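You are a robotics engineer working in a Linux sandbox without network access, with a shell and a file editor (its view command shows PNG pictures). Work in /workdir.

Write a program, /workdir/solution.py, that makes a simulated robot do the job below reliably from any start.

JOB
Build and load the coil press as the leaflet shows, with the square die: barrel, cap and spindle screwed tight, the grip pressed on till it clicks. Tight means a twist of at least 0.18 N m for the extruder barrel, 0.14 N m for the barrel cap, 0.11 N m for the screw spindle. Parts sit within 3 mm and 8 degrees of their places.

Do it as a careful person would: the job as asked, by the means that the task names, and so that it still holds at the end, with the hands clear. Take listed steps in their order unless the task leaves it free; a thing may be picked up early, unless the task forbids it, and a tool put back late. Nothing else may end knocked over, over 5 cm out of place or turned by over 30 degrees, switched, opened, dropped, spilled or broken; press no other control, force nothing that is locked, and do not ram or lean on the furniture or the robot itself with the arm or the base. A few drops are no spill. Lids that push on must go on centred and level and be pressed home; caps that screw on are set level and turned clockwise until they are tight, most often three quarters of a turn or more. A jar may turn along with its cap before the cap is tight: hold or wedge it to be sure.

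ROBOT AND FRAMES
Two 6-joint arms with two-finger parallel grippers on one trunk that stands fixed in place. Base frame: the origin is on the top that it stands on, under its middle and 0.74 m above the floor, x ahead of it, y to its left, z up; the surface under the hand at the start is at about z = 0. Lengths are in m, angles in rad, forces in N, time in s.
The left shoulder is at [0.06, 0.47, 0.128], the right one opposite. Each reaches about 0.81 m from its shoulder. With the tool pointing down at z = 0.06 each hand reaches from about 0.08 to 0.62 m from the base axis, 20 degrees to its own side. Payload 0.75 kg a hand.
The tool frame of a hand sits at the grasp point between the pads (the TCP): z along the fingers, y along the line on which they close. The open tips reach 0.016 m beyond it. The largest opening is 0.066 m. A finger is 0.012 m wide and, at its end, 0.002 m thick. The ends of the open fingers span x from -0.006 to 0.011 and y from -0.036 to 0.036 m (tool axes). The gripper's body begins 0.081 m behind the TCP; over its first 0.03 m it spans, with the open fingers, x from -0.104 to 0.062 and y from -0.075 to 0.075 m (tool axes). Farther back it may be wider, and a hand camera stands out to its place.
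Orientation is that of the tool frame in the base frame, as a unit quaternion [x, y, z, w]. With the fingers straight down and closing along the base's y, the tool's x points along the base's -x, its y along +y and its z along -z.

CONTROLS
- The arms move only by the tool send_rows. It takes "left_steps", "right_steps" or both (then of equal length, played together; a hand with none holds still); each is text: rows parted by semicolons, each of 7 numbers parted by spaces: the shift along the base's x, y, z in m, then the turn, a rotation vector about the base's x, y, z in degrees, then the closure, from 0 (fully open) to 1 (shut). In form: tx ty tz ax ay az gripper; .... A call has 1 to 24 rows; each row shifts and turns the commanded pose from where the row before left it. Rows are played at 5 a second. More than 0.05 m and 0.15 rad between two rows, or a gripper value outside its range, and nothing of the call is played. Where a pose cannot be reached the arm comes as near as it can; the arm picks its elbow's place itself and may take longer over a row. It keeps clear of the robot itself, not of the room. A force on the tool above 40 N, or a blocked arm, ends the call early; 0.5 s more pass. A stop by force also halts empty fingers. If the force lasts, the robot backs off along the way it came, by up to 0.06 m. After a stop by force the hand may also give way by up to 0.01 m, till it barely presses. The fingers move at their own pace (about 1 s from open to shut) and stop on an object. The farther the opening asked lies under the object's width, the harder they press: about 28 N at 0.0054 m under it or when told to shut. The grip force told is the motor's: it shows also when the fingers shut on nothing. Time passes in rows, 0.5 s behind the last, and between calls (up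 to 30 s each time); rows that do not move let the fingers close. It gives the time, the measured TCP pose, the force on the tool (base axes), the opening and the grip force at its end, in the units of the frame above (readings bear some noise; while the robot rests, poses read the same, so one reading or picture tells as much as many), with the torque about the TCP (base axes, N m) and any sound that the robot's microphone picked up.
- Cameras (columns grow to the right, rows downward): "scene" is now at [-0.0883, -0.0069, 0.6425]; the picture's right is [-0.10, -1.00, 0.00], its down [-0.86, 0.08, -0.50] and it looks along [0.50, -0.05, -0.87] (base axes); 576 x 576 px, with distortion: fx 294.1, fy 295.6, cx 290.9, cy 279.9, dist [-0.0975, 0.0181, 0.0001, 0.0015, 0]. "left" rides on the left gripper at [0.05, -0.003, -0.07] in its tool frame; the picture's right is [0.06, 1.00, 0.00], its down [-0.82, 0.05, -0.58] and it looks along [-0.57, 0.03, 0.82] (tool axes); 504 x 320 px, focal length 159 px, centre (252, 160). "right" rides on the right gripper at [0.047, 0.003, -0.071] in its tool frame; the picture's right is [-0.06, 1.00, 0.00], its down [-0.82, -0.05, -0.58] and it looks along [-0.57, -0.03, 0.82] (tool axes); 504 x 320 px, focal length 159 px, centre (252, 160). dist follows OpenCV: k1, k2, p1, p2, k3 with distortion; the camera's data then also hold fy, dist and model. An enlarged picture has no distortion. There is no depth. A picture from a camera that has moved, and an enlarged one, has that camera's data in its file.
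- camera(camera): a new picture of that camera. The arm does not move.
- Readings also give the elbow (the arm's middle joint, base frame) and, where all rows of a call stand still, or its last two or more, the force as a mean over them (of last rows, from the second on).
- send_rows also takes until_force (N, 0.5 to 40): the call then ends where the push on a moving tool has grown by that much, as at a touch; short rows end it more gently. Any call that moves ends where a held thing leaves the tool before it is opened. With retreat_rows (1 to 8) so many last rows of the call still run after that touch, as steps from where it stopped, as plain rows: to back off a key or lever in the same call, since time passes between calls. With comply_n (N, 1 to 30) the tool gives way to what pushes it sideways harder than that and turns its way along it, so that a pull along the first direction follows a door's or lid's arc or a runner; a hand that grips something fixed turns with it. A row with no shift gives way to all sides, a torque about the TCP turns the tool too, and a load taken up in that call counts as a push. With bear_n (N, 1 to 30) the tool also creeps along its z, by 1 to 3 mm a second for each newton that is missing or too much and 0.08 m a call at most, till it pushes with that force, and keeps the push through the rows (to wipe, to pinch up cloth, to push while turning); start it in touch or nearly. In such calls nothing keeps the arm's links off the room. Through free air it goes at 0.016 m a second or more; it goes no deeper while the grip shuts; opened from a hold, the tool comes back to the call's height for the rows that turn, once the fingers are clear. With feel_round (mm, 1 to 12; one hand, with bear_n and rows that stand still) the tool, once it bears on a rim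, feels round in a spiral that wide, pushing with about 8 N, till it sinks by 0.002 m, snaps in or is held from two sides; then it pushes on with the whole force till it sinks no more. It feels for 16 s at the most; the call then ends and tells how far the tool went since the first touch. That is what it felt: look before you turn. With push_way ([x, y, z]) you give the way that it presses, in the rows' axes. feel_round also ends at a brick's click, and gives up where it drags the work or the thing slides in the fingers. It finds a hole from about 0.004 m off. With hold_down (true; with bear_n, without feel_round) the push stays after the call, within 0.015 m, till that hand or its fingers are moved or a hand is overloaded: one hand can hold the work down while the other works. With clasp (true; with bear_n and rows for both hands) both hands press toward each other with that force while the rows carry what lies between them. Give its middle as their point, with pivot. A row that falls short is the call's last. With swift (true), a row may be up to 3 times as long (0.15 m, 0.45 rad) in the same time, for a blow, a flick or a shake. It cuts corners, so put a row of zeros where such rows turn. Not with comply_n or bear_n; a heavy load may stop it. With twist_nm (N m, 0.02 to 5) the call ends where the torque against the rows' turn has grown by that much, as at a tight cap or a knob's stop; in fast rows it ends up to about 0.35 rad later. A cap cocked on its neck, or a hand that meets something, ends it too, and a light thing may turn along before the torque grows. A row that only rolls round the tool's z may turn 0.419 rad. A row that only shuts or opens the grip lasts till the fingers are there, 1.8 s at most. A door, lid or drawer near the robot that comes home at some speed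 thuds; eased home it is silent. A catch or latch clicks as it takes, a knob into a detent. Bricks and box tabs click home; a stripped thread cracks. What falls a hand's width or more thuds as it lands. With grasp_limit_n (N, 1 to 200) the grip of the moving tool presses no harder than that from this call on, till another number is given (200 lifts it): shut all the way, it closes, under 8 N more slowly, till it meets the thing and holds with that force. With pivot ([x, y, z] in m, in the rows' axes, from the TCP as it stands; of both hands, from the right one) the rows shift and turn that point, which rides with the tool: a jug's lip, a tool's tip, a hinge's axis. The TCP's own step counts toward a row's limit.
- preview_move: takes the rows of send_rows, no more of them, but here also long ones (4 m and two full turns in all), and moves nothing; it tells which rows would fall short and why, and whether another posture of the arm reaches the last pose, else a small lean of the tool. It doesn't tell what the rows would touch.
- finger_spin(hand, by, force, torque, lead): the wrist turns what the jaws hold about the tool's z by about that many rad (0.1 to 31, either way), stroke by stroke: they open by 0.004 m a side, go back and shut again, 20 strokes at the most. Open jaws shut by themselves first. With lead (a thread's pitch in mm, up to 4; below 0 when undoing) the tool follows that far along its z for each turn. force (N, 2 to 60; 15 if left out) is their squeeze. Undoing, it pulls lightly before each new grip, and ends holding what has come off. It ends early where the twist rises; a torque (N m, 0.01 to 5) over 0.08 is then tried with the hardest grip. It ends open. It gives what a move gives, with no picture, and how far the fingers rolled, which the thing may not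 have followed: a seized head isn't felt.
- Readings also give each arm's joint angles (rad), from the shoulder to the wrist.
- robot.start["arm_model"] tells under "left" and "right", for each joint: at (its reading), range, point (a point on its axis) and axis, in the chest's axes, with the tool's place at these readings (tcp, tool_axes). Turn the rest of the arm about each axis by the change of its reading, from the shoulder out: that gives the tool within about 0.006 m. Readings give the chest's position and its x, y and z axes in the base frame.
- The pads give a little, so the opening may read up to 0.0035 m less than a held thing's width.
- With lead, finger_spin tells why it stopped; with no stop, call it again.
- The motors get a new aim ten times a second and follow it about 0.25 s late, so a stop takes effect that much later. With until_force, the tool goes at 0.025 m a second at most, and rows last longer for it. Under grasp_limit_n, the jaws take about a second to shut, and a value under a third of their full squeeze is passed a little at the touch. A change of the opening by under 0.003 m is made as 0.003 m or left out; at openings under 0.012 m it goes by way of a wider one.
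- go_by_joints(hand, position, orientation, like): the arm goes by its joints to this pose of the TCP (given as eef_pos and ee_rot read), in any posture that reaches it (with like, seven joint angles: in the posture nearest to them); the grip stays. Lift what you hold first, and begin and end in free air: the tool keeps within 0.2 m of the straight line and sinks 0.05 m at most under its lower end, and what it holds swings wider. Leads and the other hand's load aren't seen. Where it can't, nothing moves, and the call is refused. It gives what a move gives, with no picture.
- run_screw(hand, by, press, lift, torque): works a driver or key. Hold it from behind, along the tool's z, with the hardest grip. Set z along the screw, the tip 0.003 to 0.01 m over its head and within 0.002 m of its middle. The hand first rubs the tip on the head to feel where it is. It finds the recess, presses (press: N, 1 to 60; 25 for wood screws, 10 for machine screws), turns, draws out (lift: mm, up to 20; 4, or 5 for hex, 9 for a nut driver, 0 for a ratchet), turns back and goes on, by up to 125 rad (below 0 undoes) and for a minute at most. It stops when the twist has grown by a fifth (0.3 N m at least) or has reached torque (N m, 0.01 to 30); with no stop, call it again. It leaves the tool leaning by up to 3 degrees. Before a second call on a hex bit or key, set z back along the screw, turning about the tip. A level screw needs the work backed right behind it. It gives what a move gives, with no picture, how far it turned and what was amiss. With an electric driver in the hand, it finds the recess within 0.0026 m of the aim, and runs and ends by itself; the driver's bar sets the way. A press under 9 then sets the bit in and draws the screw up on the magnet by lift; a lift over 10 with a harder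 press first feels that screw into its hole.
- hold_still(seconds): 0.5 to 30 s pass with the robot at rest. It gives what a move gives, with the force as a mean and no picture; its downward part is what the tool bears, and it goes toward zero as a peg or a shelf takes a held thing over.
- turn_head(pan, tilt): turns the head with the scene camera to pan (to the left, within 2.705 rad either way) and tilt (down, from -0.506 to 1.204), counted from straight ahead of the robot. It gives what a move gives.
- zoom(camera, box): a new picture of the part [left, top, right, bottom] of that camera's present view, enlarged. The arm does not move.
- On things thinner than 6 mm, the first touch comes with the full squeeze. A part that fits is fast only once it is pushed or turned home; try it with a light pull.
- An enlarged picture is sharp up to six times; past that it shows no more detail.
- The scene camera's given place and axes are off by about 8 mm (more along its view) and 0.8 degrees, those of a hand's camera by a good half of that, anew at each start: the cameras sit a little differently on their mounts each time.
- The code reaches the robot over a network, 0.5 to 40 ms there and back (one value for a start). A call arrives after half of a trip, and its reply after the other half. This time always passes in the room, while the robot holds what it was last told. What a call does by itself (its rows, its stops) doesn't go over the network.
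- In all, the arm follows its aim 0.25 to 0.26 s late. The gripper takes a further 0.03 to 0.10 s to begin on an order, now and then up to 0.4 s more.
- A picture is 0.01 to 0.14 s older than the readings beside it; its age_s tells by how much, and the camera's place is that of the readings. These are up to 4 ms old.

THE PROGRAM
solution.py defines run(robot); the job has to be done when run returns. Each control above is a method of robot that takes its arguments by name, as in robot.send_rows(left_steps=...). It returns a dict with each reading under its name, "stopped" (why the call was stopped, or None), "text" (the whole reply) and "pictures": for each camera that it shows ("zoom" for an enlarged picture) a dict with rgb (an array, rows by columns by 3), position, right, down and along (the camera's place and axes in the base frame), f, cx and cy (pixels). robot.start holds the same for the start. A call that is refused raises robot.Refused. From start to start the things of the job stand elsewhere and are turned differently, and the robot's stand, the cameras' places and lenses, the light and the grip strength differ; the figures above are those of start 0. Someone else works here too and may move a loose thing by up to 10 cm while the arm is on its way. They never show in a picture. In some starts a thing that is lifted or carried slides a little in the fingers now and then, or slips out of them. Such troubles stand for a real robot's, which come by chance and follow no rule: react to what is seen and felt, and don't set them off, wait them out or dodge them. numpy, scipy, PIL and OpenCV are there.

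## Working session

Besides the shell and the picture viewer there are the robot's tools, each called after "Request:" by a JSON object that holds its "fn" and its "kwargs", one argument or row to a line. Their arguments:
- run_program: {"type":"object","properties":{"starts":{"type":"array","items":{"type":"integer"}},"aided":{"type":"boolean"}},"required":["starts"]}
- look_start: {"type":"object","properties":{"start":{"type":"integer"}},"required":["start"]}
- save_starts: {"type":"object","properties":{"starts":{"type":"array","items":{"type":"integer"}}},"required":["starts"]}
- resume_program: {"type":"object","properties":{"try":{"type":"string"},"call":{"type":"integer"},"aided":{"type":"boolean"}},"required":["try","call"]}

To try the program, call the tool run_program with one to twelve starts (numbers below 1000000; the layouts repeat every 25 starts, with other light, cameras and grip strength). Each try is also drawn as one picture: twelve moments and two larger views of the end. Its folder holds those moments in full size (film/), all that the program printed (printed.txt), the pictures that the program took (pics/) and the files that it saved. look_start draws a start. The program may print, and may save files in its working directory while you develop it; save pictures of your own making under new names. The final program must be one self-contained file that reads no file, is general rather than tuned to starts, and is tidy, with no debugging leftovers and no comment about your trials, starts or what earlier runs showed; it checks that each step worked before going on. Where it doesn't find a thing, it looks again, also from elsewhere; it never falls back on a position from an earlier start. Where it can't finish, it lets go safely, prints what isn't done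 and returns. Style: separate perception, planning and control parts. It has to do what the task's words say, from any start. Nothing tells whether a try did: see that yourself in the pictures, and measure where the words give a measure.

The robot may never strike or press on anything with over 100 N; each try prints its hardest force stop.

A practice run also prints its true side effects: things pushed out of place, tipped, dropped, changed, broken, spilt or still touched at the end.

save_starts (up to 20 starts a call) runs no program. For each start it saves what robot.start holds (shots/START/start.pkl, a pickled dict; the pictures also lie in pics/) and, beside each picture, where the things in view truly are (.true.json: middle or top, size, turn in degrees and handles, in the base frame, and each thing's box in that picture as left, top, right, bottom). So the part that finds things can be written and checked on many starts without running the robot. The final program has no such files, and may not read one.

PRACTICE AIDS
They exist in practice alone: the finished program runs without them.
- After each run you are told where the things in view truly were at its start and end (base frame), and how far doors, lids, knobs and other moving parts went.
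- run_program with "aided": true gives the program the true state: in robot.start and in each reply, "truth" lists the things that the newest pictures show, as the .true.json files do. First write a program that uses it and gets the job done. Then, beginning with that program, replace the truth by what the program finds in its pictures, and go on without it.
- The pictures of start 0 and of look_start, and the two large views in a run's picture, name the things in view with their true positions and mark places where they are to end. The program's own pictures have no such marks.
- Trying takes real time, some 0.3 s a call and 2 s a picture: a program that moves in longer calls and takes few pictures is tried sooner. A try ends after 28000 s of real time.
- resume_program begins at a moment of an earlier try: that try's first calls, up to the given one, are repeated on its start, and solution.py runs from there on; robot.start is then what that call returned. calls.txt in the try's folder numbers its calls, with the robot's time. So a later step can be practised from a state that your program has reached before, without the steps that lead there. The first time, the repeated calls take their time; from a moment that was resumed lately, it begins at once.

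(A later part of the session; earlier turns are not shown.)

```bash
cd /workdir; cp solution.py runs/sol_068.py; cat src/p6_build.py
```

```text
# ======================================================================================
# The job
# ======================================================================================

TRIMS = np.array([(0, 0), (2, 0), (-2, 0), (0, 1.3), (0, -1.3)]) / 1000    # ahead and aside


class Job:
    """Builds the press on its stand, one part after the other."""

    def __init__(self, shop):
        self.shop, self.world = shop, shop.world
        self.surveyor = None    # the arm that measured the press last

    @property
    def stand(self):
        return self.world.places[STAND]

    def build(self):
        for part in ORDER:
            self.install(part)
            self.world.built.append(part)
            self.world.move_press(self.stand)
            print(f"The {part.name} is in place.")

    def install(self, part):
        """Bring a part to its seat, taking up the work again wherever a trouble has left it."""
        on_press = False
        for _ in range(15):
            try:
                pose = None
                if not on_press:
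                    pose = self.deliver(self.shop.fetch(part), part)
                    on_press = True
                if self.complete(part, pose):
                    return
                on_press = False
            except Trouble as trouble:
                print(f"Trouble: {trouble}.")
                on_press = on_press or self.recover(part)
        raise Trouble(f"the {part.name} could not be built in")

    def recover(self, part):
        """After a trouble on the way; returns whether the part may have come down on the press."""
        self.surveyor = None
        for arm in self.shop.arms:
            try:
                if arm.part:
                    self.shop.check_load(arm)
                    if part.thread and has_entered(part, self.stand.inv @ arm.load):
                        self.shop.let_go(arm, part)
            except Trouble as trouble:
                print(f"Trouble: {trouble}.")
        lost = part not in self.world.places and not any(arm.part for arm in self.shop.arms)
        return lost and norm((self.shop.last_seen.get(part, Z) - self.stand.p)[:2]) < 0.04

    def measure_press(self, arm, level, radius):
        """Correct the press's place at a level over its foot; returns whether it was seen."""
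        seen = self.shop.sight(arm, STAND, [self.stand], radius, self.world.press(), STANDING)
        if seen.edges > 0.45:
            self.world.move_press(Pose(self.stand.R, seen.pose.at(level) - level * Z))
            self.surveyor = arm
        return seen.edges > 0.45

    def find_press(self, arm, tool, level):
        """Measure the press afresh from near a tool pose, past what the hand holds."""
        vantages = self.shop.planner(arm).vantages(tool, self.world.press(), self.stand,
                                                   self.stand.at(level - 0.012)[2])
        for radius, vantage in zip((0.012, 0.03), vantages[::3]):
            self.shop.go(arm, vantage)
            if self.measure_press(arm, level, radius):
                return
        self.shop.put_aside(arm)
        self.shop.survey()
        raise Trouble("the press was not where it had stood")

    def inspect(self, arm, part, guesses, radius, doubt=CLOSE):
        """A sighting of a part on the press, its pose given in the stand's frame."""
        height = self.stand.inv(guesses[0].p)[2]
        below = [(other.shape, other.seat - height) for other in [STAND, *self.world.built]]
        seen = self.shop.sight(arm, part, guesses, radius, stacked([(part.shape, 0)], below), doubt)
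        pose = max(ends(part, seen.pose), key=lambda end: end.axis[2])
        return replace(seen, pose=self.stand.inv @ pose)

    def line_up(self, arm, part):
        """Hold the part just over the press; returns the tool pose at which it enters."""
        planner = self.shop.planner(arm)
        way = arm.held.inv
        cost, target = planner.setting(part, way, planner.entries(part, way))
        if cost == np.inf:
            self.shop.put_aside(arm)
            raise Trouble(f"the {part.name} sat awry in the fingers")
        self.find_press(arm, target @ way, part.entry)
        target = Pose(target.R, self.stand.at(part.entry))
        self.shop.go(arm, (target @ way).shifted(0.02 * Z))
        self.shop.check_load(arm)
        return arm.carrying(target, target @ way)

    def hook_on(self, arm, level, trim):
        """Hang the ring's far side over the boss, draw it taut, then lower the held side.

        It is drawn by the waist alone, which gives most and leaves the hand's height as it is.
        """
        foot, bore, waist = level(arm.held.p), 2 * RING.shape.tubes[0, 2], arm.chain.shoulder
        swept = np.cross(Z, foot - waist)
        sense = np.sign(swept @ (level(PINCH) - foot))
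        ahead = sense * unit(swept)
        aside, far = np.cross(Z, ahead), foot - bore / 2 * ahead
        hook = level.inv(far)

        def ring(tip, pull, depth):
            return level.turned(rot(tip * aside), far).shifted(
                (pull + trim[1]) * ahead + 0.6 * trim[0] * aside - depth * Z)

        arm.line(ring(RING.tip, -0.0035, -0.006), 0.006)
        arm.settle(ring(RING.tip, -0.0035, -0.002), hook, 0.0008, 0.002, 0.03, tries=5)
        arm.settle(ring(RING.tip, -0.0035, 0.004), hook, 0.001, 0.0012, 0.04, tries=5)
        arm.line(arm.pose.turned(rot_z(sense * 0.0085 / norm(swept)), waist), 0.002, force=0 * Z)
        for share, pull in ((0.5, 0.004), (1, 0.003)):
            depth = max(far[2] - arm.pose(hook)[2], 0.0035)
            tip = RING.tip + share * (-min((depth + 0.0005) / bore, 0.13) - RING.tip)
            arm.line(ring(tip, pull, min(depth, 0.005)), 0.003, force=0 * Z)
        sunk = far[2] + 0.0015 - arm.pose(TIPS)[:, 2].min()
        if sunk > 0:        # the inner finger must not be wedged beside the boss as it opens
            arm.settle(arm.pose.shifted((sunk + 0.0005) * Z), PINCH, 0.001, 0.0008, 0.04, tries=3)

    def lead_in(self, arm, part, level, trim):
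        """Dip the part's low edge in, slide it on until that touches, then set it level.

        Returns the angle by which it was then turned into its thread.
        """
        turn = self.shop.planner(arm).first_turn(part, level)[1] if part.thread else 0
        foot, ahead = level(arm.held.p), heading(bearing(level))
        if arm.chain.strain(level.turned(rot(part.tip * np.cross(Z, ahead)), foot)) == np.inf:
            ahead = -ahead
        aside = np.cross(Z, ahead)
        shift, slide = trim[0] * ahead + trim[1] * aside, 0.0025 * abs(np.sign(part.tip)) * ahead
        tilted = level.turned(rot(part.tip * aside), foot).shifted(shift)
        over, push = tilted.shifted(0.01 * Z - slide), -2.5 * Z
        arm.line(over, 0.006)
        arm.settle(over, arm.held.p, 0.0008, 0.003, 0.03, tries=6)
        arm.line(tilted.shifted(-slide), 0.002, force=push)
        arm.line(tilted.shifted(-0.001 * Z + slide), 0.001, force=push)
        down = level.shifted(shift + 0.4 * slide - part.sink * Z)
        if part is DIE:     # lightly held, it stays flat in its recess while the hand turns
            arm.shut(9)
        arm.line(down, 0.003, force=push / 2)
        if part.thread:
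            arm.swing(down.shifted(-0.4 * slide), self.stand.p, -turn, force=push / 2)
        return turn

    def deliver(self, arm, part):
        """Bring the held part into the press and let go; returns its pose in the stand's frame."""
        for trim in TRIMS:
            level, turn = self.line_up(arm, part), 0
            if part is RING:
                self.hook_on(arm, level, trim)
            else:
                turn = self.lead_in(arm, part, level, trim)
            seen = self.inspect(arm, part, [arm.load], 0.004)
            pose = seen.pose if seen.edges > 0.5 else self.stand.inv @ arm.load
            if is_hooked(pose) if part is RING else has_entered(part, pose):
                if part is GRIP and not arm.bear_down():
                    break
                self.world.places[part] = self.stand @ pose
                self.shop.let_go(arm, part)
                return pose
            print(f"The {part.name} stayed on the rim.")
            self.withdraw(arm, part, turn)
        arm.line(arm.pose.shifted(0.03 * Z), 0.005)
        self.shop.put_aside(arm)
        raise Trouble(f"the {part.name} would not go in")

    def withdraw(self, arm, part, turn):
        """Turn a part back and lift it off the press, but leave it there if its thread holds it."""
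        arm.shut(part.squeeze)
        if turn:
            arm.swing(arm.pose, self.stand.p, turn, force=Z)
        tool, height = arm.pose, arm.load.p[2]
        arm.line(tool.shifted(0.016 * Z), 0.005)
        self.shop.check_load(arm)
        if part.thread and arm.load.p[2] < height + 0.007:
            arm.line(tool, 0.005, force=0 * Z)
            self.shop.let_go(arm, part)
            raise Trouble(f"the {part.name} does not come off again")
        arm.line(tool.shifted(0.025 * Z), 0.005)

    def complete(self, part, delivered):
        """Tighten and check a part that was left on the press; false if it has to be taken anew.

        delivered is its pose when it was let go, if it was let go on purpose.
        """
        arm, pose = self.shop.builder, delivered
        arm.open()
        if not (delivered and part.thread and arm is self.surveyor):
            pose = self.examine(arm, part, 0.4 if delivered and part is not RING else 0.55)
        if pose and (part.thread and has_entered(part, pose)
                     or part is SPINDLE and is_upright(pose)):
            pose = self.screw(arm, part, min(pose.p[2], part.entry - 0.006 * (part is SPINDLE)))
        if pose and is_seated(part, pose) and (delivered or part is not GRIP):
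            return True
        print(f"The {part.name} is not in its seat.")
        self.world.places.pop(part, None)
        if pose:
            self.world.places[part] = self.stand @ pose
        return False

    def examine(self, arm, part, enough):
        """The pose of a part in or on the press in the stand's frame, or None if it is not there.

        A sighting at its seat that scores enough ends the search; any other has to be clearer.
        """
        planner, middle = self.shop.planner(arm), self.stand.at(part.seat + part.height / 2)
        if part in CHARGE:
            tools = planner.overviews(self.stand.at(part.entry))
        else:
            tools = planner.viewpoints(middle, (0.06, 0.1), 0.7 * (part in (DIE, SPINDLE)))
        may_stick = part.thread or part is RING
        heights = np.arange(part.seat, part.entry, 0.004) if may_stick else [part.seat]
        doubtful = Sighting(None)
        for tool in distinct(arm.chain, tools, 2):
            self.shop.go(arm, tool)
            if arm is not self.surveyor:
                self.measure_press(arm, part.entry, 0.012)
            within = self.inspect(arm, part, [Pose(self.stand.R, self.stand.at(height))
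                                              for height in heights], 0.003,
                                  SNUG if part in CHARGE else CLOSE)
            if within.score > enough and (part.thread or is_seated(part, within.pose)):
                return within.pose
            above = self.stand.at(part.entry + part.height / 3)
            upon = self.inspect(arm, part, attitudes(part, above, True), 0.03, FREE)
            seen = max(within, upon, key=lambda seen: seen.score)
            if seen.score > 0.6:
                return seen.pose
            if seen.score > doubtful.score and (seen.score > 0.45 if seen is within else seen.sure):
                doubtful = seen
        return doubtful.pose

    def screw(self, arm, part, height):
        """Screw a part tight, or else out again if it sticks; returns its pose on the stand."""
        self.world.places[part] = Pose(p=self.stand.at(height))
        lean, first, angle = self.shop.planner(arm).stroke(part, self.world.places[part])
        way = grasp(part, first, lean)
        self.shop.go(arm, way.shifted(self.stand.at(height + part.height - part.hold + 0.02)))
        arm.line(way.shifted(self.stand.at(height)))
        pose, tight = self.tighten(arm, part, way, angle, self.gauge(arm, part, height))
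        if not tight:
            print(f"The {part.name} sticks in its thread and is turned out again.")
            top, lead = part.entry - 0.005, part.thread.rise * angle
            for height in np.arange(pose.p[2], top + part.thread.pitch, lead):
                start = grasp(part, first - angle, lean).shifted(self.stand.at(min(height, top)))
                self.stroke(arm, part, start, -angle, 3)
            pose = self.gauge(arm, part, top)
        self.shop.let_go(arm, part)
        return pose

    def tighten(self, arm, part, way, angle, pose):
        """Turn a part down stroke by stroke; returns its pose and whether it is tight."""
        lead, stalls = part.thread.rise * angle, 0
        for _ in range(20):
            height, stops = pose.p[2], []
            count = max(1 + int(0.001 / lead), min(int((height - part.seat) / lead), 4))
            while len(stops) < count and sum(stops[-2:]) < 2:
                start = way.shifted(self.stand.at(max(height - len(stops) * lead, part.seat)))
                stops.append(self.stroke(arm, part, start, angle, stalls))
            pose = self.gauge(arm, part, max(height - count * lead, part.seat))
            stalls = stalls + 1 if height - pose.p[2] < 0.4 * len(stops) * lead else 0
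            if is_seated(part, pose) and (sum(stops[-2:]) == 2 or stalls + any(stops) > 1):
                print(f"The {part.name} is down and turns no more",
                      f"under a twist of {part.thread.sought:.2f} N m." if any(stops) else
                      "before the fingers slip.")
                return pose, True
            if stalls == 3:
                break
        return pose, False

    def stroke(self, arm, part, start, angle, vigour):
        """Grip, turn clockwise, open and swing back; returns whether the twist ended the turn."""
        axis, thread = self.stand.p, part.thread
        arm.settle(start, aside=0.002, height=0.0025, tilt=0.05, tries=3)
        arm.shut(thread.squeeze * 1.15 ** vigour)
        inward = {"force": -(3 + vigour) * Z, "twist_nm": thread.sought}
        options = inward if angle > 0 else {"force": Z}
        stopped = arm.swing(start, axis, -angle, thread.rise * angle, **options)
        done = wrap(bearing(start) - bearing(arm.pose))
        arm.open(approach_width(part, 0.014))
        arm.swing(start.turned(rot_z(-done), axis).shifted(-thread.rise * done * Z), axis, done)
        return "torque grew" in (stopped or "")

    def gauge(self, arm, part, height):
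        """Measure a screwed part between the open fingers, and by it the press's place."""
        seen = self.inspect(arm, part, [Pose(p=self.stand.at(height + more))
                                        for more in (0, 0.002, -0.002)], 0.004)
        if seen.edges < 0.4:
            self.shop.let_go(arm, part)
            raise Trouble(f"the {part.name} is out of sight")
        drift = 0.6 * seen.pose.at(part.hold) * [1, 1, 0]
        self.world.move_press(self.stand @ Pose(p=drift))
        self.world.places[part] = Pose(p=self.stand.at(seen.pose.p[2]))
        return seen.pose.shifted(-drift)


def is_upright(pose, aside=0.006):
    """Whether a pose in the stand's frame stands on the press's axis."""
    return norm(pose.p[:2]) < aside and angle_between(pose.axis, Z) < np.radians(6)


def has_entered(part, pose):
    """Whether a part's whole foot, posed in the stand's frame, is past the rim that takes it."""
    radius = 0.005 if part in (SPINDLE, GRIP) else part.shape.bounds[1][0]
    highest = pose.p[2] + 0.5 * radius * np.sin(angle_between(pose.axis, Z))
    if part is DIE and abs(wrap(pose.yaw, np.pi / 2)) > np.radians(5):
        return False
    if part is DIE and norm(pose.p[:2]) < 0.001:    # centred, it drops in once it is let go
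        highest -= 0.0015
    depth = 0.006 if part in CHARGE else {DIE: 0.0005, SPINDLE: 0.0045}.get(part, 0.0015)
    return highest < part.entry - depth and norm(pose.p[:2]) < (0.018 if part is SPINDLE else 0.008)


def is_hooked(pose):
    """Whether the held ring, posed in the stand's frame, hangs round the boss with its far side."""
    lowest = pose.p[2] - 0.023 * np.sin(angle_between(pose.axis, Z))
    return lowest < RING.entry - 0.001 and norm(pose.p[:2]) < 0.003


def is_seated(part, pose):
    """Whether a pose in the stand's frame is the part's place; the barrel pushes the ring home."""
    if part is RING:
        return pose.p[2] + 0.022 * np.sin(angle_between(pose.axis, Z)) < part.entry - 0.0015
    if part in (RED_PLUG, WHITE_PLUG):
        return pose.p[2] < part.entry - part.height
    square = part is not DIE or abs(wrap(pose.yaw, np.pi / 2)) < np.radians(8)
    return (square and abs(pose.p[2] - part.seat) < {DIE: 0.0017, GRIP: 0.01}.get(part, 0.0035)
            and is_upright(pose, 0.01 if part is GRIP else 0.005))


def retreat(shop):
    """Put down whatever is still held and take both hands out of the way."""
    for step, arm in product((shop.put_aside, shop.park), shop.arms):
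        try:
            if arm.part or step == shop.park:
                step(arm)
        except Trouble as trouble:
            print(f"Trouble: {trouble}.")


def run(robot):
    shop = Workshop(robot)
    try:
        for pan in (0, 0.15, -0.15):
            try:
                shop.set_up(pan)
                break
            except Trouble as trouble:
                print(f"Trouble: {trouble}.")
        else:
            raise Trouble("the work place could not be made out")
        Job(shop).build()
        print("The coil press is built and loaded.")
    except Trouble as trouble:
        missing = ", ".join(part.name for part in ORDER if part not in shop.world.built)
        print(f"Stopped: {trouble}. Not built in: {missing}.")
    retreat(shop)
```

Request:
{"fn": "run_program", "kwargs": {
  "starts": [1012,1013,1014,1015,1016,1017,1018,1019,1020,1021,1022,1023]
}}

```text
start 1012: the program ran to its end; ended at 1662 s after 753 calls; force stops 0; side effects: none; picture: runs/068_start1012/film.png
truly, at the start (base frame, m): extruder stand middle [0.553, -0.066, 0.046], turned -95.0 degrees; sealing ring middle [0.49, -0.345, 0.023], turned 90.0 degrees; square die middle [0.58, -0.295, 0.023], turned 90.0 degrees; terracotta clay plug middle [0.428, -0.029, 0.024], turned -89.0 degrees; white clay plug middle [0.381, -0.001, 0.024], turned -92.0 degrees; extruder piston middle [0.554, 0.083, 0.022], turned 142.0 degrees; extruder barrel middle [0.5, -0.445, 0.031], turned -87.0 degrees; barrel cap middle [0.475, 0.068, 0.023], turned -42.0 degrees; screw spindle middle [0.36, 0.3, 0.012], turned 92.0 degrees; black hand grip middle [0.539, 0.176, 0.022], turned -65.0 degrees; coil press leaflet middle [0.24, -0.025, 0.133], turned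 91.0 degrees; round die middle [0.58, -0.365, 0.023], turned 90.0 degrees; strap die middle [0.58, -0.225, 0.023], turned 90.0 degrees; blue towel middle [0.323, -0.541, 0.019], its own corners [[0.266, -0.623, 0.001], [0.216, -0.476, 0.002], [0.312, -0.466, 0.029], [0.437, -0.581, 0.001]], 25% lying open; coil press ware board middle [0.51, -0.075, 0.02], turned 90.0 degrees; teal t-shirt middle [0.382, 0.415, 0.035], its own corners (two of the hem, then the upper outer ends) [[0.462, 0.409, 0.002], [0.383, 0.389, 0.001], [0.364, 0.513, 0.001], [0.442, 0.342, 0.003]], the middle of its top edge [0.289, 0.467, 0.002], 18% lying open
truly, at the end (base frame, m): extruder stand middle [0.55, -0.069, 0.046], turned -96.0 degrees; sealing ring middle [0.551, -0.069, 0.064], turned 2.0 degrees; terracotta clay plug middle [0.551, -0.068, 0.098], turned -154.0 degrees; white clay plug middle [0.55, -0.069, 0.122], turned -172.0 degrees; extruder piston middle [0.551, -0.069, 0.144], turned 22.0 degrees; extruder barrel middle [0.55, -0.069, 0.114], turned 73.0 degrees; barrel cap middle [0.55, -0.069, 0.161], turned 95.0 degrees; screw spindle middle [0.55, -0.069, 0.193], turned 46.0 degrees; black hand grip middle [0.55, -0.069, 0.227], turned -147.0 degrees; blue towel middle [0.323, -0.541, 0.019], its own corners [[0.266, -0.623, 0.001], [0.216, -0.476, 0.002], [0.312, -0.466, 0.029], [0.437, -0.581, 0.001]], 25% lying open; teal t-shirt middle [0.382, 0.415, 0.035], its own corners (two of the hem, then the upper outer ends) [[0.462, 0.409, 0.002], [0.383, 0.389, 0.001], [0.364, 0.513, 0.001], [0.442, 0.342, 0.003]], the middle of its top edge [0.289, 0.467, 0.002], 18% lying open; folded teal t-shirt middle [0.545, 0.668, 0.031], turned 91.0 degrees; folded teal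 t-shirt middle [0.537, 0.663, 0.01], turned 89.0 degrees; round die middle [0.579, -0.366, 0.023], turned 90.0 degrees
The sealing ring is in place.
The square die is in place.
The extruder barrel is down and turns no more under a twist of 0.23 N m.
The extruder barrel is in place.
The terracotta clay plug is in place.
The white clay plug is in place.
The extruder piston is in place.
The barrel cap is down and turns no more under a twist of 0.18 N m.
The barrel cap is in place.
The screw spindle is down and turns no more under a twist of 0.14 N m.
The screw spindle is in place.
The black hand grip is in place.
The coil press is built and loaded.

start 1013: the program ran to its end; ended at 1328 s after 631 calls; force stops 0; side effects: none; picture: runs/068_start1013/film.png
truly, at the start (base frame, m): extruder stand middle [0.15, -0.051, 0.046], turned -111.0 degrees; sealing ring middle [0.21, 0.245, 0.023], turned -90.0 degrees; square die middle [0.12, 0.195, 0.023], turned -90.0 degrees; terracotta clay plug middle [0.295, 0.002, 0.024], turned 165.0 degrees; white clay plug middle [0.31, -0.113, 0.024], turned 72.0 degrees; extruder piston middle [0.149, -0.203, 0.022], turned 116.0 degrees; extruder barrel middle [0.209, 0.125, 0.037], turned -134.0 degrees; barrel cap middle [0.03, -0.27, 0.011], turned 174.0 degrees; screw spindle middle [0.362, -0.302, 0.012], turned -21.0 degrees; black hand grip middle [0.185, -0.291, 0.022], turned 80.0 degrees; coil press leaflet middle [0.484, 0.014, 0.133], turned -87.0 degrees; strap die middle [0.12, 0.125, 0.023], turned -90.0 degrees; coil press ware board middle [0.19, -0.025, 0.02], turned -90.0 degrees; round die middle [0.12, 0.265, 0.023], turned -90.0 degrees; blue towel middle [0.377, 0.441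, 0.019], its own corners [[0.434, 0.523, 0.001], [0.484, 0.376, 0.002], [0.388, 0.366, 0.029], [0.263, 0.481, 0.001]], 25% lying open; teal t-shirt middle [0.318, -0.515, 0.035], its own corners (two of the hem, then the upper outer ends) [[0.238, -0.509, 0.002], [0.317, -0.489, 0.001], [0.336, -0.613, 0.001], [0.258, -0.441, 0.003]], the middle of its top edge [0.411, -0.567, 0.002], 18% lying open
truly, at the end (base frame, m): extruder stand middle [0.15, -0.051, 0.046], turned -111.0 degrees; sealing ring middle [0.151, -0.051, 0.064], turned -127.0 degrees; terracotta clay plug middle [0.15, -0.05, 0.098], turned -176.0 degrees; white clay plug middle [0.151, -0.05, 0.122], turned 97.0 degrees; extruder barrel middle [0.15, -0.051, 0.114], turned -54.0 degrees; barrel cap middle [0.15, -0.051, 0.161], turned -33.0 degrees; black hand grip middle [0.15, -0.051, 0.227], turned -104.0 degrees; teal t-shirt middle [0.318, -0.515, 0.035], its own corners (two of the hem, then the upper outer ends) [[0.238, -0.509, 0.002], [0.317, -0.489, 0.001], [0.336, -0.613, 0.001], [0.258, -0.441, 0.003]], the middle of its top edge [0.411, -0.567, 0.002], 18% lying open; blue towel middle [0.377, 0.441, 0.019], its own corners [[0.434, 0.523, 0.001], [0.484, 0.376, 0.002], [0.388, 0.366, 0.029], [0.263, 0.481, 0.001]], 25% lying open; folded teal t-shirt middle [0.155, -0.768, 0.031], turned -89.0 degrees; folded teal t-shirt middle [0.164, -0.763, 0.01], turned -91.0 degrees
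The sealing ring is in place.
The square die is in place.
The extruder barrel is down and turns no more under a twist of 0.23 N m.
The extruder barrel is in place.
The terracotta clay plug is in place.
The white clay plug is in place.
The extruder piston is in place.
The barrel cap is down and turns no more under a twist of 0.18 N m.
The barrel cap is in place.
The screw spindle is down and turns no more under a twist of 0.14 N m.
The screw spindle is in place.
The black hand grip is in place.
The coil press is built and loaded.

start 1014: the program ran to its end; ended at 1760 s after 819 calls; force stops 0; side effects: none; picture: runs/068_start1014/film.png
truly, at the start (base frame, m): extruder stand middle [0.548, -0.069, 0.046], turned 91.0 degrees; sealing ring middle [0.511, -0.34, 0.023], turned 91.0 degrees; square die middle [0.6, -0.289, 0.023], turned 91.0 degrees; terracotta clay plug middle [0.432, -0.081, 0.024], turned 103.0 degrees; white clay plug middle [0.608, 0.137, 0.024], turned 83.0 degrees; extruder piston middle [0.385, 0.133, 0.016], turned 15.0 degrees; extruder barrel middle [0.41, -0.244, 0.032], turned 65.0 degrees; barrel cap middle [0.682, 0.097, 0.011], turned -104.0 degrees; screw spindle middle [0.449, 0.255, 0.024], turned -93.0 degrees; black hand grip middle [0.542, 0.208, 0.022], turned 130.0 degrees; coil press leaflet middle [0.217, -0.03, 0.133], turned 96.0 degrees; coil press ware board middle [0.528, -0.069, 0.02], turned 91.0 degrees; strap die middle [0.6, -0.219, 0.023], turned 91.0 degrees; teal t-shirt middle [0.382, 0.415, 0.035], its own corners (two of the hem, then the upper outer ends) [[0.462, 0.409, 0.002], [0.383, 0.389, 0.001], [0.364, 0.513, 0.001], [0.442, 0.341, 0.003]], the middle of its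 top edge [0.289, 0.467, 0.002], 18% lying open; round die middle [0.601, -0.359, 0.023], turned 91.0 degrees; blue towel middle [0.322, -0.541, 0.019], its own corners [[0.266, -0.623, 0.001], [0.216, -0.476, 0.002], [0.312, -0.466, 0.029], [0.437, -0.581, 0.001]], 25% lying open
truly, at the end (base frame, m): extruder stand middle [0.547, -0.069, 0.046], turned 91.0 degrees; sealing ring middle [0.546, -0.069, 0.064], turned 31.0 degrees; square die middle [0.547, -0.07, 0.081], turned 92.0 degrees; terracotta clay plug middle [0.546, -0.069, 0.098], turned 30.0 degrees; white clay plug middle [0.546, -0.069, 0.122], turned 18.0 degrees; extruder piston middle [0.546, -0.069, 0.144], turned 112.0 degrees; extruder barrel middle [0.547, -0.069, 0.114], turned 30.0 degrees; barrel cap middle [0.547, -0.069, 0.161], turned -4.0 degrees; screw spindle middle [0.547, -0.069, 0.193], turned -105.0 degrees; black hand grip middle [0.547, -0.069, 0.227], turned 70.0 degrees; blue towel middle [0.322, -0.541, 0.019], its own corners [[0.266, -0.623, 0.001], [0.216, -0.476, 0.002], [0.312, -0.466, 0.029], [0.437, -0.581, 0.001]], 25% lying open; teal t-shirt middle [0.382, 0.415, 0.035], its own corners (two of the hem, then the upper outer ends) [[0.462, 0.409, 0.002], [0.383, 0.389, 0.001], [0.364, 0.513, 0.001], [0.442, 0.341, 0.003]], the middle of its top edge [0.289, 0.467, 0.002], 18% lying open; folded teal t-shirt middle [0.546, 0.668, 0.031], turned 91.0 degrees; folded teal t-shirt middle [0.537, 0.663, 0.01], turned 89.0 degrees
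The sealing ring stayed on the rim.
The sealing ring is in place.
The square die is in place.
The extruder barrel is down and turns no more under a twist of 0.23 N m.
The extruder barrel is in place.
The terracotta clay plug is in place.
The white clay plug is in place.
The extruder piston is in place.
The barrel cap is down and turns no more under a twist of 0.18 N m.
The barrel cap is in place.
The screw spindle is down and turns no more under a twist of 0.14 N m.
The screw spindle is in place.
The black hand grip is in place.
The coil press is built and loaded.

start 1015: the program ran to its end; ended at 1654 s after 730 calls; force stops 0; side effects: none; picture: runs/068_start1015/film.png
truly, at the start (base frame, m): extruder stand middle [0.601, 0.149, 0.045], turned -8.0 degrees; sealing ring middle [0.485, -0.344, 0.023], turned 89.0 degrees; square die middle [0.576, -0.295, 0.023], turned 89.0 degrees; terracotta clay plug middle [0.352, 0.06, 0.016], turned 85.0 degrees; white clay plug middle [0.639, 0.034, 0.024], turned 112.0 degrees; extruder piston middle [0.438, 0.0, 0.022], turned 28.0 degrees; extruder barrel middle [0.403, -0.245, 0.037], turned -139.0 degrees; barrel cap middle [0.439, 0.123, 0.023], turned 2.0 degrees; screw spindle middle [0.407, 0.18, 0.024], turned -118.0 degrees; black hand grip middle [0.572, 0.278, 0.018], turned 115.0 degrees; coil press leaflet middle [0.223, -0.082, 0.133], turned 88.0 degrees; coil press ware board middle [0.509, -0.074, 0.02], turned 89.0 degrees; teal t-shirt middle [0.382, 0.415, 0.035], its own corners (two of the hem, then the upper outer ends) [[0.462, 0.409, 0.002], [0.383, 0.389, 0.001], [0.364, 0.513, 0.001], [0.442, 0.341, 0.003]], the middle of its top edge [0.289, 0.467, 0.002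], 18% lying open; strap die middle [0.577, -0.225, 0.023], turned 89.0 degrees; round die middle [0.575, -0.365, 0.023], turned 89.0 degrees
truly, at the end (base frame, m): extruder stand middle [0.605, 0.148, 0.045], turned -12.0 degrees; sealing ring middle [0.606, 0.148, 0.063], turned -169.0 degrees; terracotta clay plug middle [0.605, 0.149, 0.097], turned 117.0 degrees; white clay plug middle [0.607, 0.149, 0.121], turned 126.0 degrees; extruder barrel middle [0.606, 0.148, 0.113], turned -1.0 degrees; barrel cap middle [0.607, 0.148, 0.16], turned -167.0 degrees; screw spindle middle [0.608, 0.148, 0.192], turned 138.0 degrees; black hand grip middle [0.609, 0.148, 0.226], turned 34.0 degrees; blue towel middle [0.322, -0.541, 0.019], its own corners [[0.266, -0.623, 0.001], [0.216, -0.476, 0.002], [0.312, -0.466, 0.029], [0.437, -0.581, 0.001]], 25% lying open; teal t-shirt middle [0.382, 0.415, 0.035], its own corners (two of the hem, then the upper outer ends) [[0.462, 0.409, 0.002], [0.383, 0.389, 0.001], [0.364, 0.513, 0.001], [0.442, 0.341, 0.003]], the middle of its top edge [0.289, 0.467, 0.002], 18% lying open; folded teal t-shirt middle [0.546, 0.668, 0.031], turned 91.0 degrees; folded teal t-shirt middle [0.537, 0.663, 0.01], turned 89.0 degrees; round die middle [0.575, -0.365, 0.023], turned 89.0 degrees
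The sealing ring is in place.
The square die is in place.
The extruder barrel is down and turns no more under a twist of 0.23 N m.
The extruder barrel is in place.
The terracotta clay plug is in place.
The white clay plug is in place.
The extruder piston is in place.
The barrel cap is down and turns no more under a twist of 0.18 N m.
The barrel cap is in place.
The screw spindle is down and turns no more under a twist of 0.14 N m.
The screw spindle is in place.
The black hand grip is in place.
The coil press is built and loaded.

start 1016: the program ran to its end; ended at 1684 s after 755 calls; force stops 0; side effects: none; picture: runs/068_start1016/film.png
truly, at the start (base frame, m): extruder stand middle [0.53, -0.075, 0.046], turned 90.0 degrees; sealing ring middle [0.49, -0.345, 0.023], turned 90.0 degrees; square die middle [0.58, -0.295, 0.023], turned 90.0 degrees; terracotta clay plug middle [0.419, 0.005, 0.024], turned -152.0 degrees; white clay plug middle [0.389, 0.146, 0.024], turned 22.0 degrees; extruder piston middle [0.486, 0.157, 0.022], turned 19.0 degrees; extruder barrel middle [0.413, -0.293, 0.037], turned -29.0 degrees; barrel cap middle [0.495, 0.064, 0.023], turned 24.0 degrees; screw spindle middle [0.488, 0.209, 0.024], turned 133.0 degrees; black hand grip middle [0.651, 0.189, 0.019], turned -112.0 degrees; coil press leaflet middle [0.221, -0.064, 0.133], turned 89.0 degrees; coil press ware board middle [0.51, -0.075, 0.02], turned 90.0 degrees; strap die middle [0.58, -0.225, 0.023], turned 90.0 degrees; teal t-shirt middle [0.382, 0.415, 0.035], its own corners (two of the hem, then the upper outer ends) [[0.462, 0.409, 0.002], [0.383, 0.389, 0.001], [0.364, 0.513, 0.001], [0.442, 0.341, 0.003]], the middle of its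 top edge [0.289, 0.467, 0.002], 18% lying open; round die middle [0.58, -0.365, 0.023], turned 90.0 degrees; blue towel middle [0.322, -0.541, 0.019], its own corners [[0.266, -0.623, 0.001], [0.216, -0.476, 0.002], [0.312, -0.466, 0.029], [0.437, -0.581, 0.001]], 25% lying open
truly, at the end (base frame, m): extruder stand middle [0.529, -0.074, 0.046], turned 90.0 degrees; sealing ring middle [0.529, -0.075, 0.064], turned 85.0 degrees; terracotta clay plug middle [0.528, -0.074, 0.098], turned 163.0 degrees; white clay plug middle [0.528, -0.075, 0.122], turned -59.0 degrees; extruder piston middle [0.529, -0.075, 0.144], turned -37.0 degrees; extruder barrel middle [0.529, -0.074, 0.114], turned -16.0 degrees; barrel cap middle [0.529, -0.074, 0.162], turned -173.0 degrees; screw spindle middle [0.529, -0.074, 0.193], turned -126.0 degrees; black hand grip middle [0.529, -0.074, 0.227], turned 120.0 degrees; blue towel middle [0.322, -0.541, 0.019], its own corners [[0.266, -0.623, 0.001], [0.216, -0.476, 0.002], [0.312, -0.466, 0.029], [0.437, -0.581, 0.001]], 25% lying open; teal t-shirt middle [0.382, 0.415, 0.035], its own corners (two of the hem, then the upper outer ends) [[0.462, 0.409, 0.002], [0.383, 0.389, 0.001], [0.364, 0.513, 0.001], [0.442, 0.341, 0.003]], the middle of its top edge [0.289, 0.467, 0.002], 18% lying open; folded teal t-shirt middle [0.546, 0.668, 0.031], turned 91.0 degrees; folded teal t-shirt middle [0.537, 0.663, 0.01], turned 89.0 degrees; round die middle [0.58, -0.365, 0.023], turned 90.0 degrees
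The sealing ring is in place.
The square die is in place.
The extruder barrel is down and turns no more under a twist of 0.23 N m.
The extruder barrel is in place.
The terracotta clay plug is in place.
The white clay plug is in place.
The extruder piston is in place.
The barrel cap is down and turns no more under a twist of 0.18 N m.
The barrel cap is in place.
The screw spindle is down and turns no more under a twist of 0.14 N m.
The screw spindle is in place.
The black hand grip is in place.
The coil press is built and loaded.

start 1017: the program ran to its end; ended at 1690 s after 739 calls; force stops 0; side effects: none; picture: runs/068_start1017/film.png
truly, at the start (base frame, m): extruder stand middle [0.458, -0.138, 0.046], turned 168.0 degrees; sealing ring middle [0.49, -0.345, 0.023], turned 90.0 degrees; square die middle [0.58, -0.295, 0.023], turned 90.0 degrees; terracotta clay plug middle [0.413, 0.012, 0.024], turned 33.0 degrees; white clay plug middle [0.405, 0.127, 0.024], turned -30.0 degrees; extruder piston middle [0.664, 0.041, 0.01], turned 132.0 degrees; extruder barrel middle [0.388, -0.332, 0.032], turned 78.0 degrees; barrel cap middle [0.474, 0.154, 0.023], turned 17.0 degrees; screw spindle middle [0.475, 0.235, 0.024], turned -27.0 degrees; black hand grip middle [0.622, 0.198, 0.022], turned -170.0 degrees; coil press leaflet middle [0.245, -0.033, 0.133], turned 89.0 degrees; strap die middle [0.58, -0.225, 0.023], turned 90.0 degrees; round die middle [0.58, -0.365, 0.023], turned 90.0 degrees; coil press ware board middle [0.51, -0.075, 0.02], turned 90.0 degrees; blue towel middle [0.322, -0.541, 0.019], its own corners [[0.266, -0.623, 0.001], [0.216, -0.476, 0.002], [0.312, -0.466, 0.029], [0.437, -0.581, 0.001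]], 25% lying open; teal t-shirt middle [0.382, 0.415, 0.035], its own corners (two of the hem, then the upper outer ends) [[0.462, 0.409, 0.002], [0.383, 0.389, 0.001], [0.364, 0.513, 0.001], [0.442, 0.341, 0.003]], the middle of its top edge [0.289, 0.467, 0.002], 18% lying open
truly, at the end (base frame, m): extruder stand middle [0.457, -0.139, 0.046], turned 168.0 degrees; sealing ring middle [0.458, -0.139, 0.064], turned 86.0 degrees; terracotta clay plug middle [0.457, -0.139, 0.098], turned 26.0 degrees; white clay plug middle [0.458, -0.138, 0.122], turned -71.0 degrees; extruder piston middle [0.457, -0.138, 0.144], turned 30.0 degrees; extruder barrel middle [0.457, -0.139, 0.114], turned -5.0 degrees; barrel cap middle [0.457, -0.139, 0.161], turned -154.0 degrees; screw spindle middle [0.457, -0.139, 0.193], turned -104.0 degrees; black hand grip middle [0.457, -0.139, 0.227], turned 156.0 degrees; blue towel middle [0.322, -0.541, 0.019], its own corners [[0.266, -0.623, 0.001], [0.216, -0.476, 0.002], [0.312, -0.466, 0.029], [0.437, -0.581, 0.001]], 25% lying open; teal t-shirt middle [0.382, 0.414, 0.034], its own corners (two of the hem, then the upper outer ends) [[0.462, 0.409, 0.002], [0.383, 0.389, 0.001], [0.364, 0.513, 0.001], [0.442, 0.341, 0.003]], the middle of its top edge [0.289, 0.467, 0.002], 18% lying open; folded teal t-shirt middle [0.546, 0.668, 0.031], turned 91.0 degrees; folded teal t-shirt middle [0.537, 0.663, 0.01], turned 89.0 degrees; round die middle [0.579, -0.365, 0.023], turned 90.0 degrees
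The sealing ring is in place.
The square die is in place.
The extruder barrel is down and turns no more under a twist of 0.23 N m.
The extruder barrel is in place.
The terracotta clay plug is in place.
The white clay plug is in place.
The extruder piston is in place.
The barrel cap is down and turns no more under a twist of 0.18 N m.
The barrel cap is in place.
The screw spindle is down and turns no more under a twist of 0.14 N m.
The screw spindle is in place.
The black hand grip is in place.
The coil press is built and loaded.

start 1018: the program ran to its end; ended at 1729 s after 741 calls; force stops 0; side effects: none; picture: runs/068_start1018/film.png
truly, at the start (base frame, m): extruder stand middle [0.55, -0.076, 0.046], turned 96.0 degrees; sealing ring middle [0.539, -0.348, 0.023], turned 96.0 degrees; square die middle [0.623, -0.289, 0.023], turned 96.0 degrees; terracotta clay plug middle [0.621, 0.066, 0.024], turned 7.0 degrees; white clay plug middle [0.407, -0.037, 0.024], turned 112.0 degrees; extruder piston middle [0.523, 0.138, 0.022], turned -25.0 degrees; extruder barrel middle [0.447, -0.297, 0.037], turned 125.0 degrees; barrel cap middle [0.408, 0.116, 0.023], turned -68.0 degrees; screw spindle middle [0.527, 0.237, 0.024], turned 2.0 degrees; black hand grip middle [0.461, 0.262, 0.021], turned -5.0 degrees; coil press leaflet middle [0.232, 0.031, 0.133], turned 88.0 degrees; coil press ware board middle [0.53, -0.078, 0.02], turned 96.0 degrees; teal t-shirt middle [0.382, 0.415, 0.035], its own corners (two of the hem, then the upper outer ends) [[0.462, 0.409, 0.002], [0.383, 0.389, 0.001], [0.364, 0.513, 0.001], [0.442, 0.341, 0.003]], the middle of its top edge [0.289, 0.467, 0.002], 18% lying open; strap die middle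 [0.616, -0.22, 0.023], turned 96.0 degrees; blue towel middle [0.322, -0.541, 0.019], its own corners [[0.266, -0.623, 0.001], [0.216, -0.476, 0.002], [0.312, -0.466, 0.029], [0.437, -0.581, 0.001]], 25% lying open
truly, at the end (base frame, m): extruder stand middle [0.549, -0.076, 0.046], turned 96.0 degrees; sealing ring middle [0.549, -0.076, 0.064], turned 67.0 degrees; square die middle [0.549, -0.077, 0.081], turned 94.0 degrees; terracotta clay plug middle [0.55, -0.077, 0.098], turned -109.0 degrees; white clay plug middle [0.549, -0.077, 0.122], turned 47.0 degrees; extruder piston middle [0.549, -0.076, 0.144], turned -105.0 degrees; extruder barrel middle [0.549, -0.076, 0.114], turned 104.0 degrees; barrel cap middle [0.549, -0.076, 0.161], turned 87.0 degrees; screw spindle middle [0.549, -0.076, 0.193], turned 161.0 degrees; black hand grip middle [0.549, -0.076, 0.227], turned 165.0 degrees; blue towel middle [0.322, -0.541, 0.019], its own corners [[0.266, -0.623, 0.001], [0.216, -0.476, 0.002], [0.312, -0.466, 0.029], [0.437, -0.581, 0.001]], 25% lying open; teal t-shirt middle [0.382, 0.415, 0.035], its own corners (two of the hem, then the upper outer ends) [[0.462, 0.409, 0.002], [0.383, 0.389, 0.001], [0.364, 0.513, 0.001], [0.442, 0.341, 0.003]], the middle of its top edge [0.289, 0.467, 0.002], 18% lying open; folded teal t-shirt middle [0.546, 0.668, 0.031], turned 91.0 degrees; folded teal t-shirt middle [0.537, 0.663, 0.01], turned 89.0 degrees
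The sealing ring is in place.
The square die is in place.
The extruder barrel is down and turns no more under a twist of 0.23 N m.
The extruder barrel is in place.
The terracotta clay plug is in place.
The white clay plug is in place.
The extruder piston is in place.
The barrel cap is down and turns no more under a twist of 0.18 N m.
The barrel cap is in place.
The screw spindle is down and turns no more under a twist of 0.14 N m.
The screw spindle is in place.
The black hand grip is in place.
The coil press is built and loaded.

start 1019: the program ran to its end; ended at 1649 s after 757 calls; force stops 0; side effects: none; picture: runs/068_start1019/film.png
truly, at the start (base frame, m): extruder stand middle [0.519, -0.052, 0.046], turned -28.0 degrees; sealing ring middle [0.49, -0.345, 0.023], turned 90.0 degrees; square die middle [0.58, -0.295, 0.023], turned 90.0 degrees; terracotta clay plug middle [0.356, -0.119, 0.016], turned -87.0 degrees; white clay plug middle [0.638, 0.161, 0.024], turned 137.0 degrees; extruder piston middle [0.355, -0.046, 0.016], turned -88.0 degrees; extruder barrel middle [0.403, -0.254, 0.037], turned 98.0 degrees; barrel cap middle [0.418, 0.129, 0.023], turned -62.0 degrees; screw spindle middle [0.661, 0.323, 0.012], turned 7.0 degrees; black hand grip middle [0.517, 0.236, 0.022], turned -170.0 degrees; coil press leaflet middle [0.205, -0.061, 0.133], turned 99.0 degrees; folded teal t-shirt middle [0.546, 0.668, 0.031], turned 91.0 degrees; coil press ware board middle [0.51, -0.075, 0.02], turned 90.0 degrees; folded teal t-shirt middle [0.537, 0.663, 0.01], turned 89.0 degrees; strap die middle [0.58, -0.225, 0.023], turned 90.0 degrees; teal t-shirt middle [0.382, 0.415, 0.035], its own corners (two of the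 hem, then the upper outer ends) [[0.462, 0.409, 0.002], [0.383, 0.389, 0.001], [0.364, 0.513, 0.001], [0.442, 0.341, 0.003]], the middle of its top edge [0.289, 0.467, 0.002], 18% lying open
truly, at the end (base frame, m): extruder stand middle [0.523, -0.055, 0.046], turned -29.0 degrees; sealing ring middle [0.523, -0.055, 0.064], turned 70.0 degrees; extruder barrel middle [0.523, -0.055, 0.114], turned 103.0 degrees; barrel cap middle [0.523, -0.055, 0.161], turned -126.0 degrees; screw spindle middle [0.523, -0.055, 0.193], turned -168.0 degrees; black hand grip middle [0.523, -0.055, 0.227], turned 154.0 degrees; blue towel middle [0.322, -0.541, 0.019], its own corners [[0.266, -0.623, 0.001], [0.216, -0.476, 0.002], [0.312, -0.466, 0.029], [0.437, -0.581, 0.001]], 25% lying open; teal t-shirt middle [0.382, 0.415, 0.035], its own corners (two of the hem, then the upper outer ends) [[0.462, 0.409, 0.002], [0.383, 0.389, 0.001], [0.364, 0.513, 0.001], [0.442, 0.341, 0.003]], the middle of its top edge [0.289, 0.467, 0.002], 18% lying open; folded teal t-shirt middle [0.546, 0.668, 0.031], turned 91.0 degrees; folded teal t-shirt middle [0.537, 0.663, 0.01], turned 89.0 degrees; round die middle [0.58, -0.368, 0.023], turned 89.0 degrees
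The sealing ring is in place.
The square die is in place.
The extruder barrel is down and turns no more under a twist of 0.23 N m.
The extruder barrel is in place.
The terracotta clay plug is in place.
The white clay plug is in place.
The extruder piston is in place.
The barrel cap is down and turns no more under a twist of 0.18 N m.
The barrel cap is in place.
The screw spindle is down and turns no more under a twist of 0.14 N m.
The screw spindle is in place.
The black hand grip is in place.
The coil press is built and loaded.

start 1020: the program ran to its end; ended at 1641 s after 776 calls; force stops 0; side effects: none; picture: runs/068_start1020/film.png
truly, at the start (base frame, m): extruder stand middle [0.53, -0.075, 0.046], turned 90.0 degrees; sealing ring middle [0.49, -0.345, 0.023], turned 90.0 degrees; square die middle [0.58, -0.295, 0.023], turned 90.0 degrees; terracotta clay plug middle [0.559, 0.051, 0.024], turned -113.0 degrees; white clay plug middle [0.402, 0.13, 0.024], turned -138.0 degrees; extruder piston middle [0.397, 0.034, 0.022], turned -43.0 degrees; extruder barrel middle [0.439, -0.275, 0.037], turned 178.0 degrees; barrel cap middle [0.681, 0.115, 0.011], turned -163.0 degrees; screw spindle middle [0.516, 0.287, 0.012], turned 53.0 degrees; black hand grip middle [0.586, 0.262, 0.022], turned 142.0 degrees; coil press leaflet middle [0.206, 0.016, 0.133], turned 90.0 degrees; coil press ware board middle [0.51, -0.075, 0.02], turned 90.0 degrees; strap die middle [0.58, -0.225, 0.023], turned 90.0 degrees; teal t-shirt middle [0.382, 0.415, 0.035], its own corners (two of the hem, then the upper outer ends) [[0.462, 0.409, 0.002], [0.383, 0.389, 0.001], [0.364, 0.513, 0.001], [0.442, 0.341, 0.003]], the middle of its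 top edge [0.289, 0.467, 0.002], 18% lying open; round die middle [0.58, -0.365, 0.023], turned 90.0 degrees; blue towel middle [0.322, -0.541, 0.019], its own corners [[0.266, -0.623, 0.001], [0.216, -0.476, 0.002], [0.312, -0.466, 0.029], [0.437, -0.581, 0.001]], 25% lying open
truly, at the end (base frame, m): extruder stand middle [0.53, -0.075, 0.046], turned 90.0 degrees; sealing ring middle [0.53, -0.076, 0.064], turned 68.0 degrees; terracotta clay plug middle [0.53, -0.076, 0.098], turned 158.0 degrees; white clay plug middle [0.53, -0.074, 0.122], turned -165.0 degrees; extruder piston middle [0.531, -0.075, 0.144], turned -123.0 degrees; extruder barrel middle [0.53, -0.075, 0.114], turned 99.0 degrees; barrel cap middle [0.53, -0.075, 0.161], turned -95.0 degrees; screw spindle middle [0.53, -0.075, 0.193], turned -120.0 degrees; black hand grip middle [0.53, -0.075, 0.227], turned 68.0 degrees; blue towel middle [0.322, -0.541, 0.019], its own corners [[0.266, -0.623, 0.001], [0.216, -0.476, 0.002], [0.312, -0.466, 0.029], [0.437, -0.581, 0.001]], 25% lying open; teal t-shirt middle [0.382, 0.415, 0.035], its own corners (two of the hem, then the upper outer ends) [[0.462, 0.409, 0.002], [0.383, 0.389, 0.001], [0.364, 0.513, 0.001], [0.442, 0.341, 0.003]], the middle of its top edge [0.289, 0.467, 0.002], 18% lying open; folded teal t-shirt middle [0.546, 0.668, 0.031], turned 91.0 degrees; folded teal t-shirt middle [0.537, 0.663, 0.01], turned 89.0 degrees; round die middle [0.58, -0.365, 0.023], turned 90.0 degrees
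The sealing ring is in place.
The square die is in place.
The extruder barrel is down and turns no more under a twist of 0.23 N m.
The extruder barrel is in place.
The terracotta clay plug is in place.
The white clay plug is in place.
The extruder piston stayed on the rim.
The extruder piston stayed on the rim.
The extruder piston is in place.
The barrel cap is down and turns no more under a twist of 0.18 N m.
The barrel cap is in place.
The screw spindle is down and turns no more under a twist of 0.14 N m.
The screw spindle is in place.
The black hand grip is in place.
The coil press is built and loaded.

start 1021: the program ran to its end; ended at 1677 s after 758 calls; force stops 0; side effects: none; picture: runs/068_start1021/film.png
truly, at the start (base frame, m): extruder stand middle [0.53, -0.075, 0.046], turned 90.0 degrees; sealing ring middle [0.49, -0.345, 0.023], turned 90.0 degrees; square die middle [0.58, -0.295, 0.023], turned 90.0 degrees; terracotta clay plug middle [0.474, 0.118, 0.024], turned -108.0 degrees; white clay plug middle [0.411, 0.13, 0.024], turned 74.0 degrees; extruder piston middle [0.368, 0.045, 0.016], turned 107.0 degrees; extruder barrel middle [0.415, -0.223, 0.037], turned 24.0 degrees; barrel cap middle [0.605, 0.103, 0.023], turned -82.0 degrees; screw spindle middle [0.457, 0.301, 0.012], turned 44.0 degrees; black hand grip middle [0.541, 0.185, 0.022], turned -97.0 degrees; coil press leaflet middle [0.211, -0.032, 0.133], turned 93.0 degrees; coil press ware board middle [0.51, -0.075, 0.02], turned 90.0 degrees; strap die middle [0.58, -0.225, 0.023], turned 90.0 degrees; teal t-shirt middle [0.382, 0.415, 0.035], its own corners (two of the hem, then the upper outer ends) [[0.462, 0.409, 0.002], [0.383, 0.389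, 0.001], [0.364, 0.513, 0.001], [0.442, 0.342, 0.003]], the middle of its top edge [0.289, 0.467, 0.002], 18% lying open; blue towel middle [0.323, -0.541, 0.019], its own corners [[0.266, -0.623, 0.001], [0.216, -0.476, 0.002], [0.312, -0.466, 0.029], [0.437, -0.581, 0.001]], 25% lying open
truly, at the end (base frame, m): extruder stand middle [0.531, -0.075, 0.046], turned 90.0 degrees; sealing ring middle [0.531, -0.075, 0.064], turned 85.0 degrees; terracotta clay plug middle [0.532, -0.076, 0.098], turned -180.0 degrees; white clay plug middle [0.532, -0.075, 0.122], turned 4.0 degrees; extruder piston middle [0.532, -0.074, 0.144], turned 50.0 degrees; extruder barrel middle [0.531, -0.075, 0.114], turned 109.0 degrees; barrel cap middle [0.531, -0.075, 0.161], turned 33.0 degrees; screw spindle middle [0.531, -0.075, 0.193], turned 120.0 degrees; black hand grip middle [0.531, -0.075, 0.227], turned -159.0 degrees; blue towel middle [0.323, -0.541, 0.019], its own corners [[0.266, -0.623, 0.001], [0.216, -0.476, 0.002], [0.312, -0.466, 0.029], [0.437, -0.581, 0.001]], 25% lying open; teal t-shirt middle [0.382, 0.415, 0.035], its own corners (two of the hem, then the upper outer ends) [[0.462, 0.409, 0.002], [0.383, 0.389, 0.001], [0.364, 0.513, 0.001], [0.442, 0.342, 0.003]], the middle of its top edge [0.289, 0.467, 0.002], 18% lying open; folded teal t-shirt middle [0.545, 0.668, 0.031], turned 91.0 degrees; folded teal t-shirt middle [0.537, 0.663, 0.01], turned 89.0 degrees; round die middle [0.58, -0.365, 0.023], turned 90.0 degrees
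The sealing ring is in place.
The square die is in place.
The extruder barrel is down and turns no more under a twist of 0.23 N m.
The extruder barrel is in place.
The terracotta clay plug is in place.
The white clay plug is in place.
The extruder piston is in place.
The barrel cap is down and turns no more under a twist of 0.18 N m.
The barrel cap is in place.
The screw spindle is down and turns no more under a twist of 0.14 N m.
The screw spindle is in place.
The black hand grip is in place.
The coil press is built and loaded.

start 1022: the program ran to its end; ended at 1673 s after 754 calls; force stops 0; side effects: none; picture: runs/068_start1022/film.png
truly, at the start (base frame, m): extruder stand middle [0.53, -0.075, 0.046], turned 90.0 degrees; sealing ring middle [0.49, -0.345, 0.023], turned 90.0 degrees; square die middle [0.58, -0.295, 0.023], turned 90.0 degrees; terracotta clay plug middle [0.429, -0.044, 0.024], turned 34.0 degrees; white clay plug middle [0.357, 0.149, 0.016], turned 91.0 degrees; extruder piston middle [0.602, 0.169, 0.022], turned -12.0 degrees; extruder barrel middle [0.393, -0.267, 0.033], turned 81.0 degrees; barrel cap middle [0.43, 0.054, 0.023], turned -115.0 degrees; screw spindle middle [0.474, 0.324, 0.012], turned -71.0 degrees; black hand grip middle [0.669, 0.201, 0.01], turned -178.0 degrees; coil press leaflet middle [0.225, -0.063, 0.133], turned 91.0 degrees; coil press ware board middle [0.51, -0.075, 0.02], turned 90.0 degrees; strap die middle [0.58, -0.225, 0.023], turned 90.0 degrees; teal t-shirt middle [0.382, 0.415, 0.035], its own corners (two of the hem, then the upper outer ends) [[0.462, 0.409, 0.002], [0.383, 0.389, 0.001], [0.364, 0.513, 0.001], [0.442, 0.341, 0.003]], the middle of its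 top edge [0.289, 0.467, 0.002], 18% lying open; round die middle [0.58, -0.365, 0.023], turned 90.0 degrees
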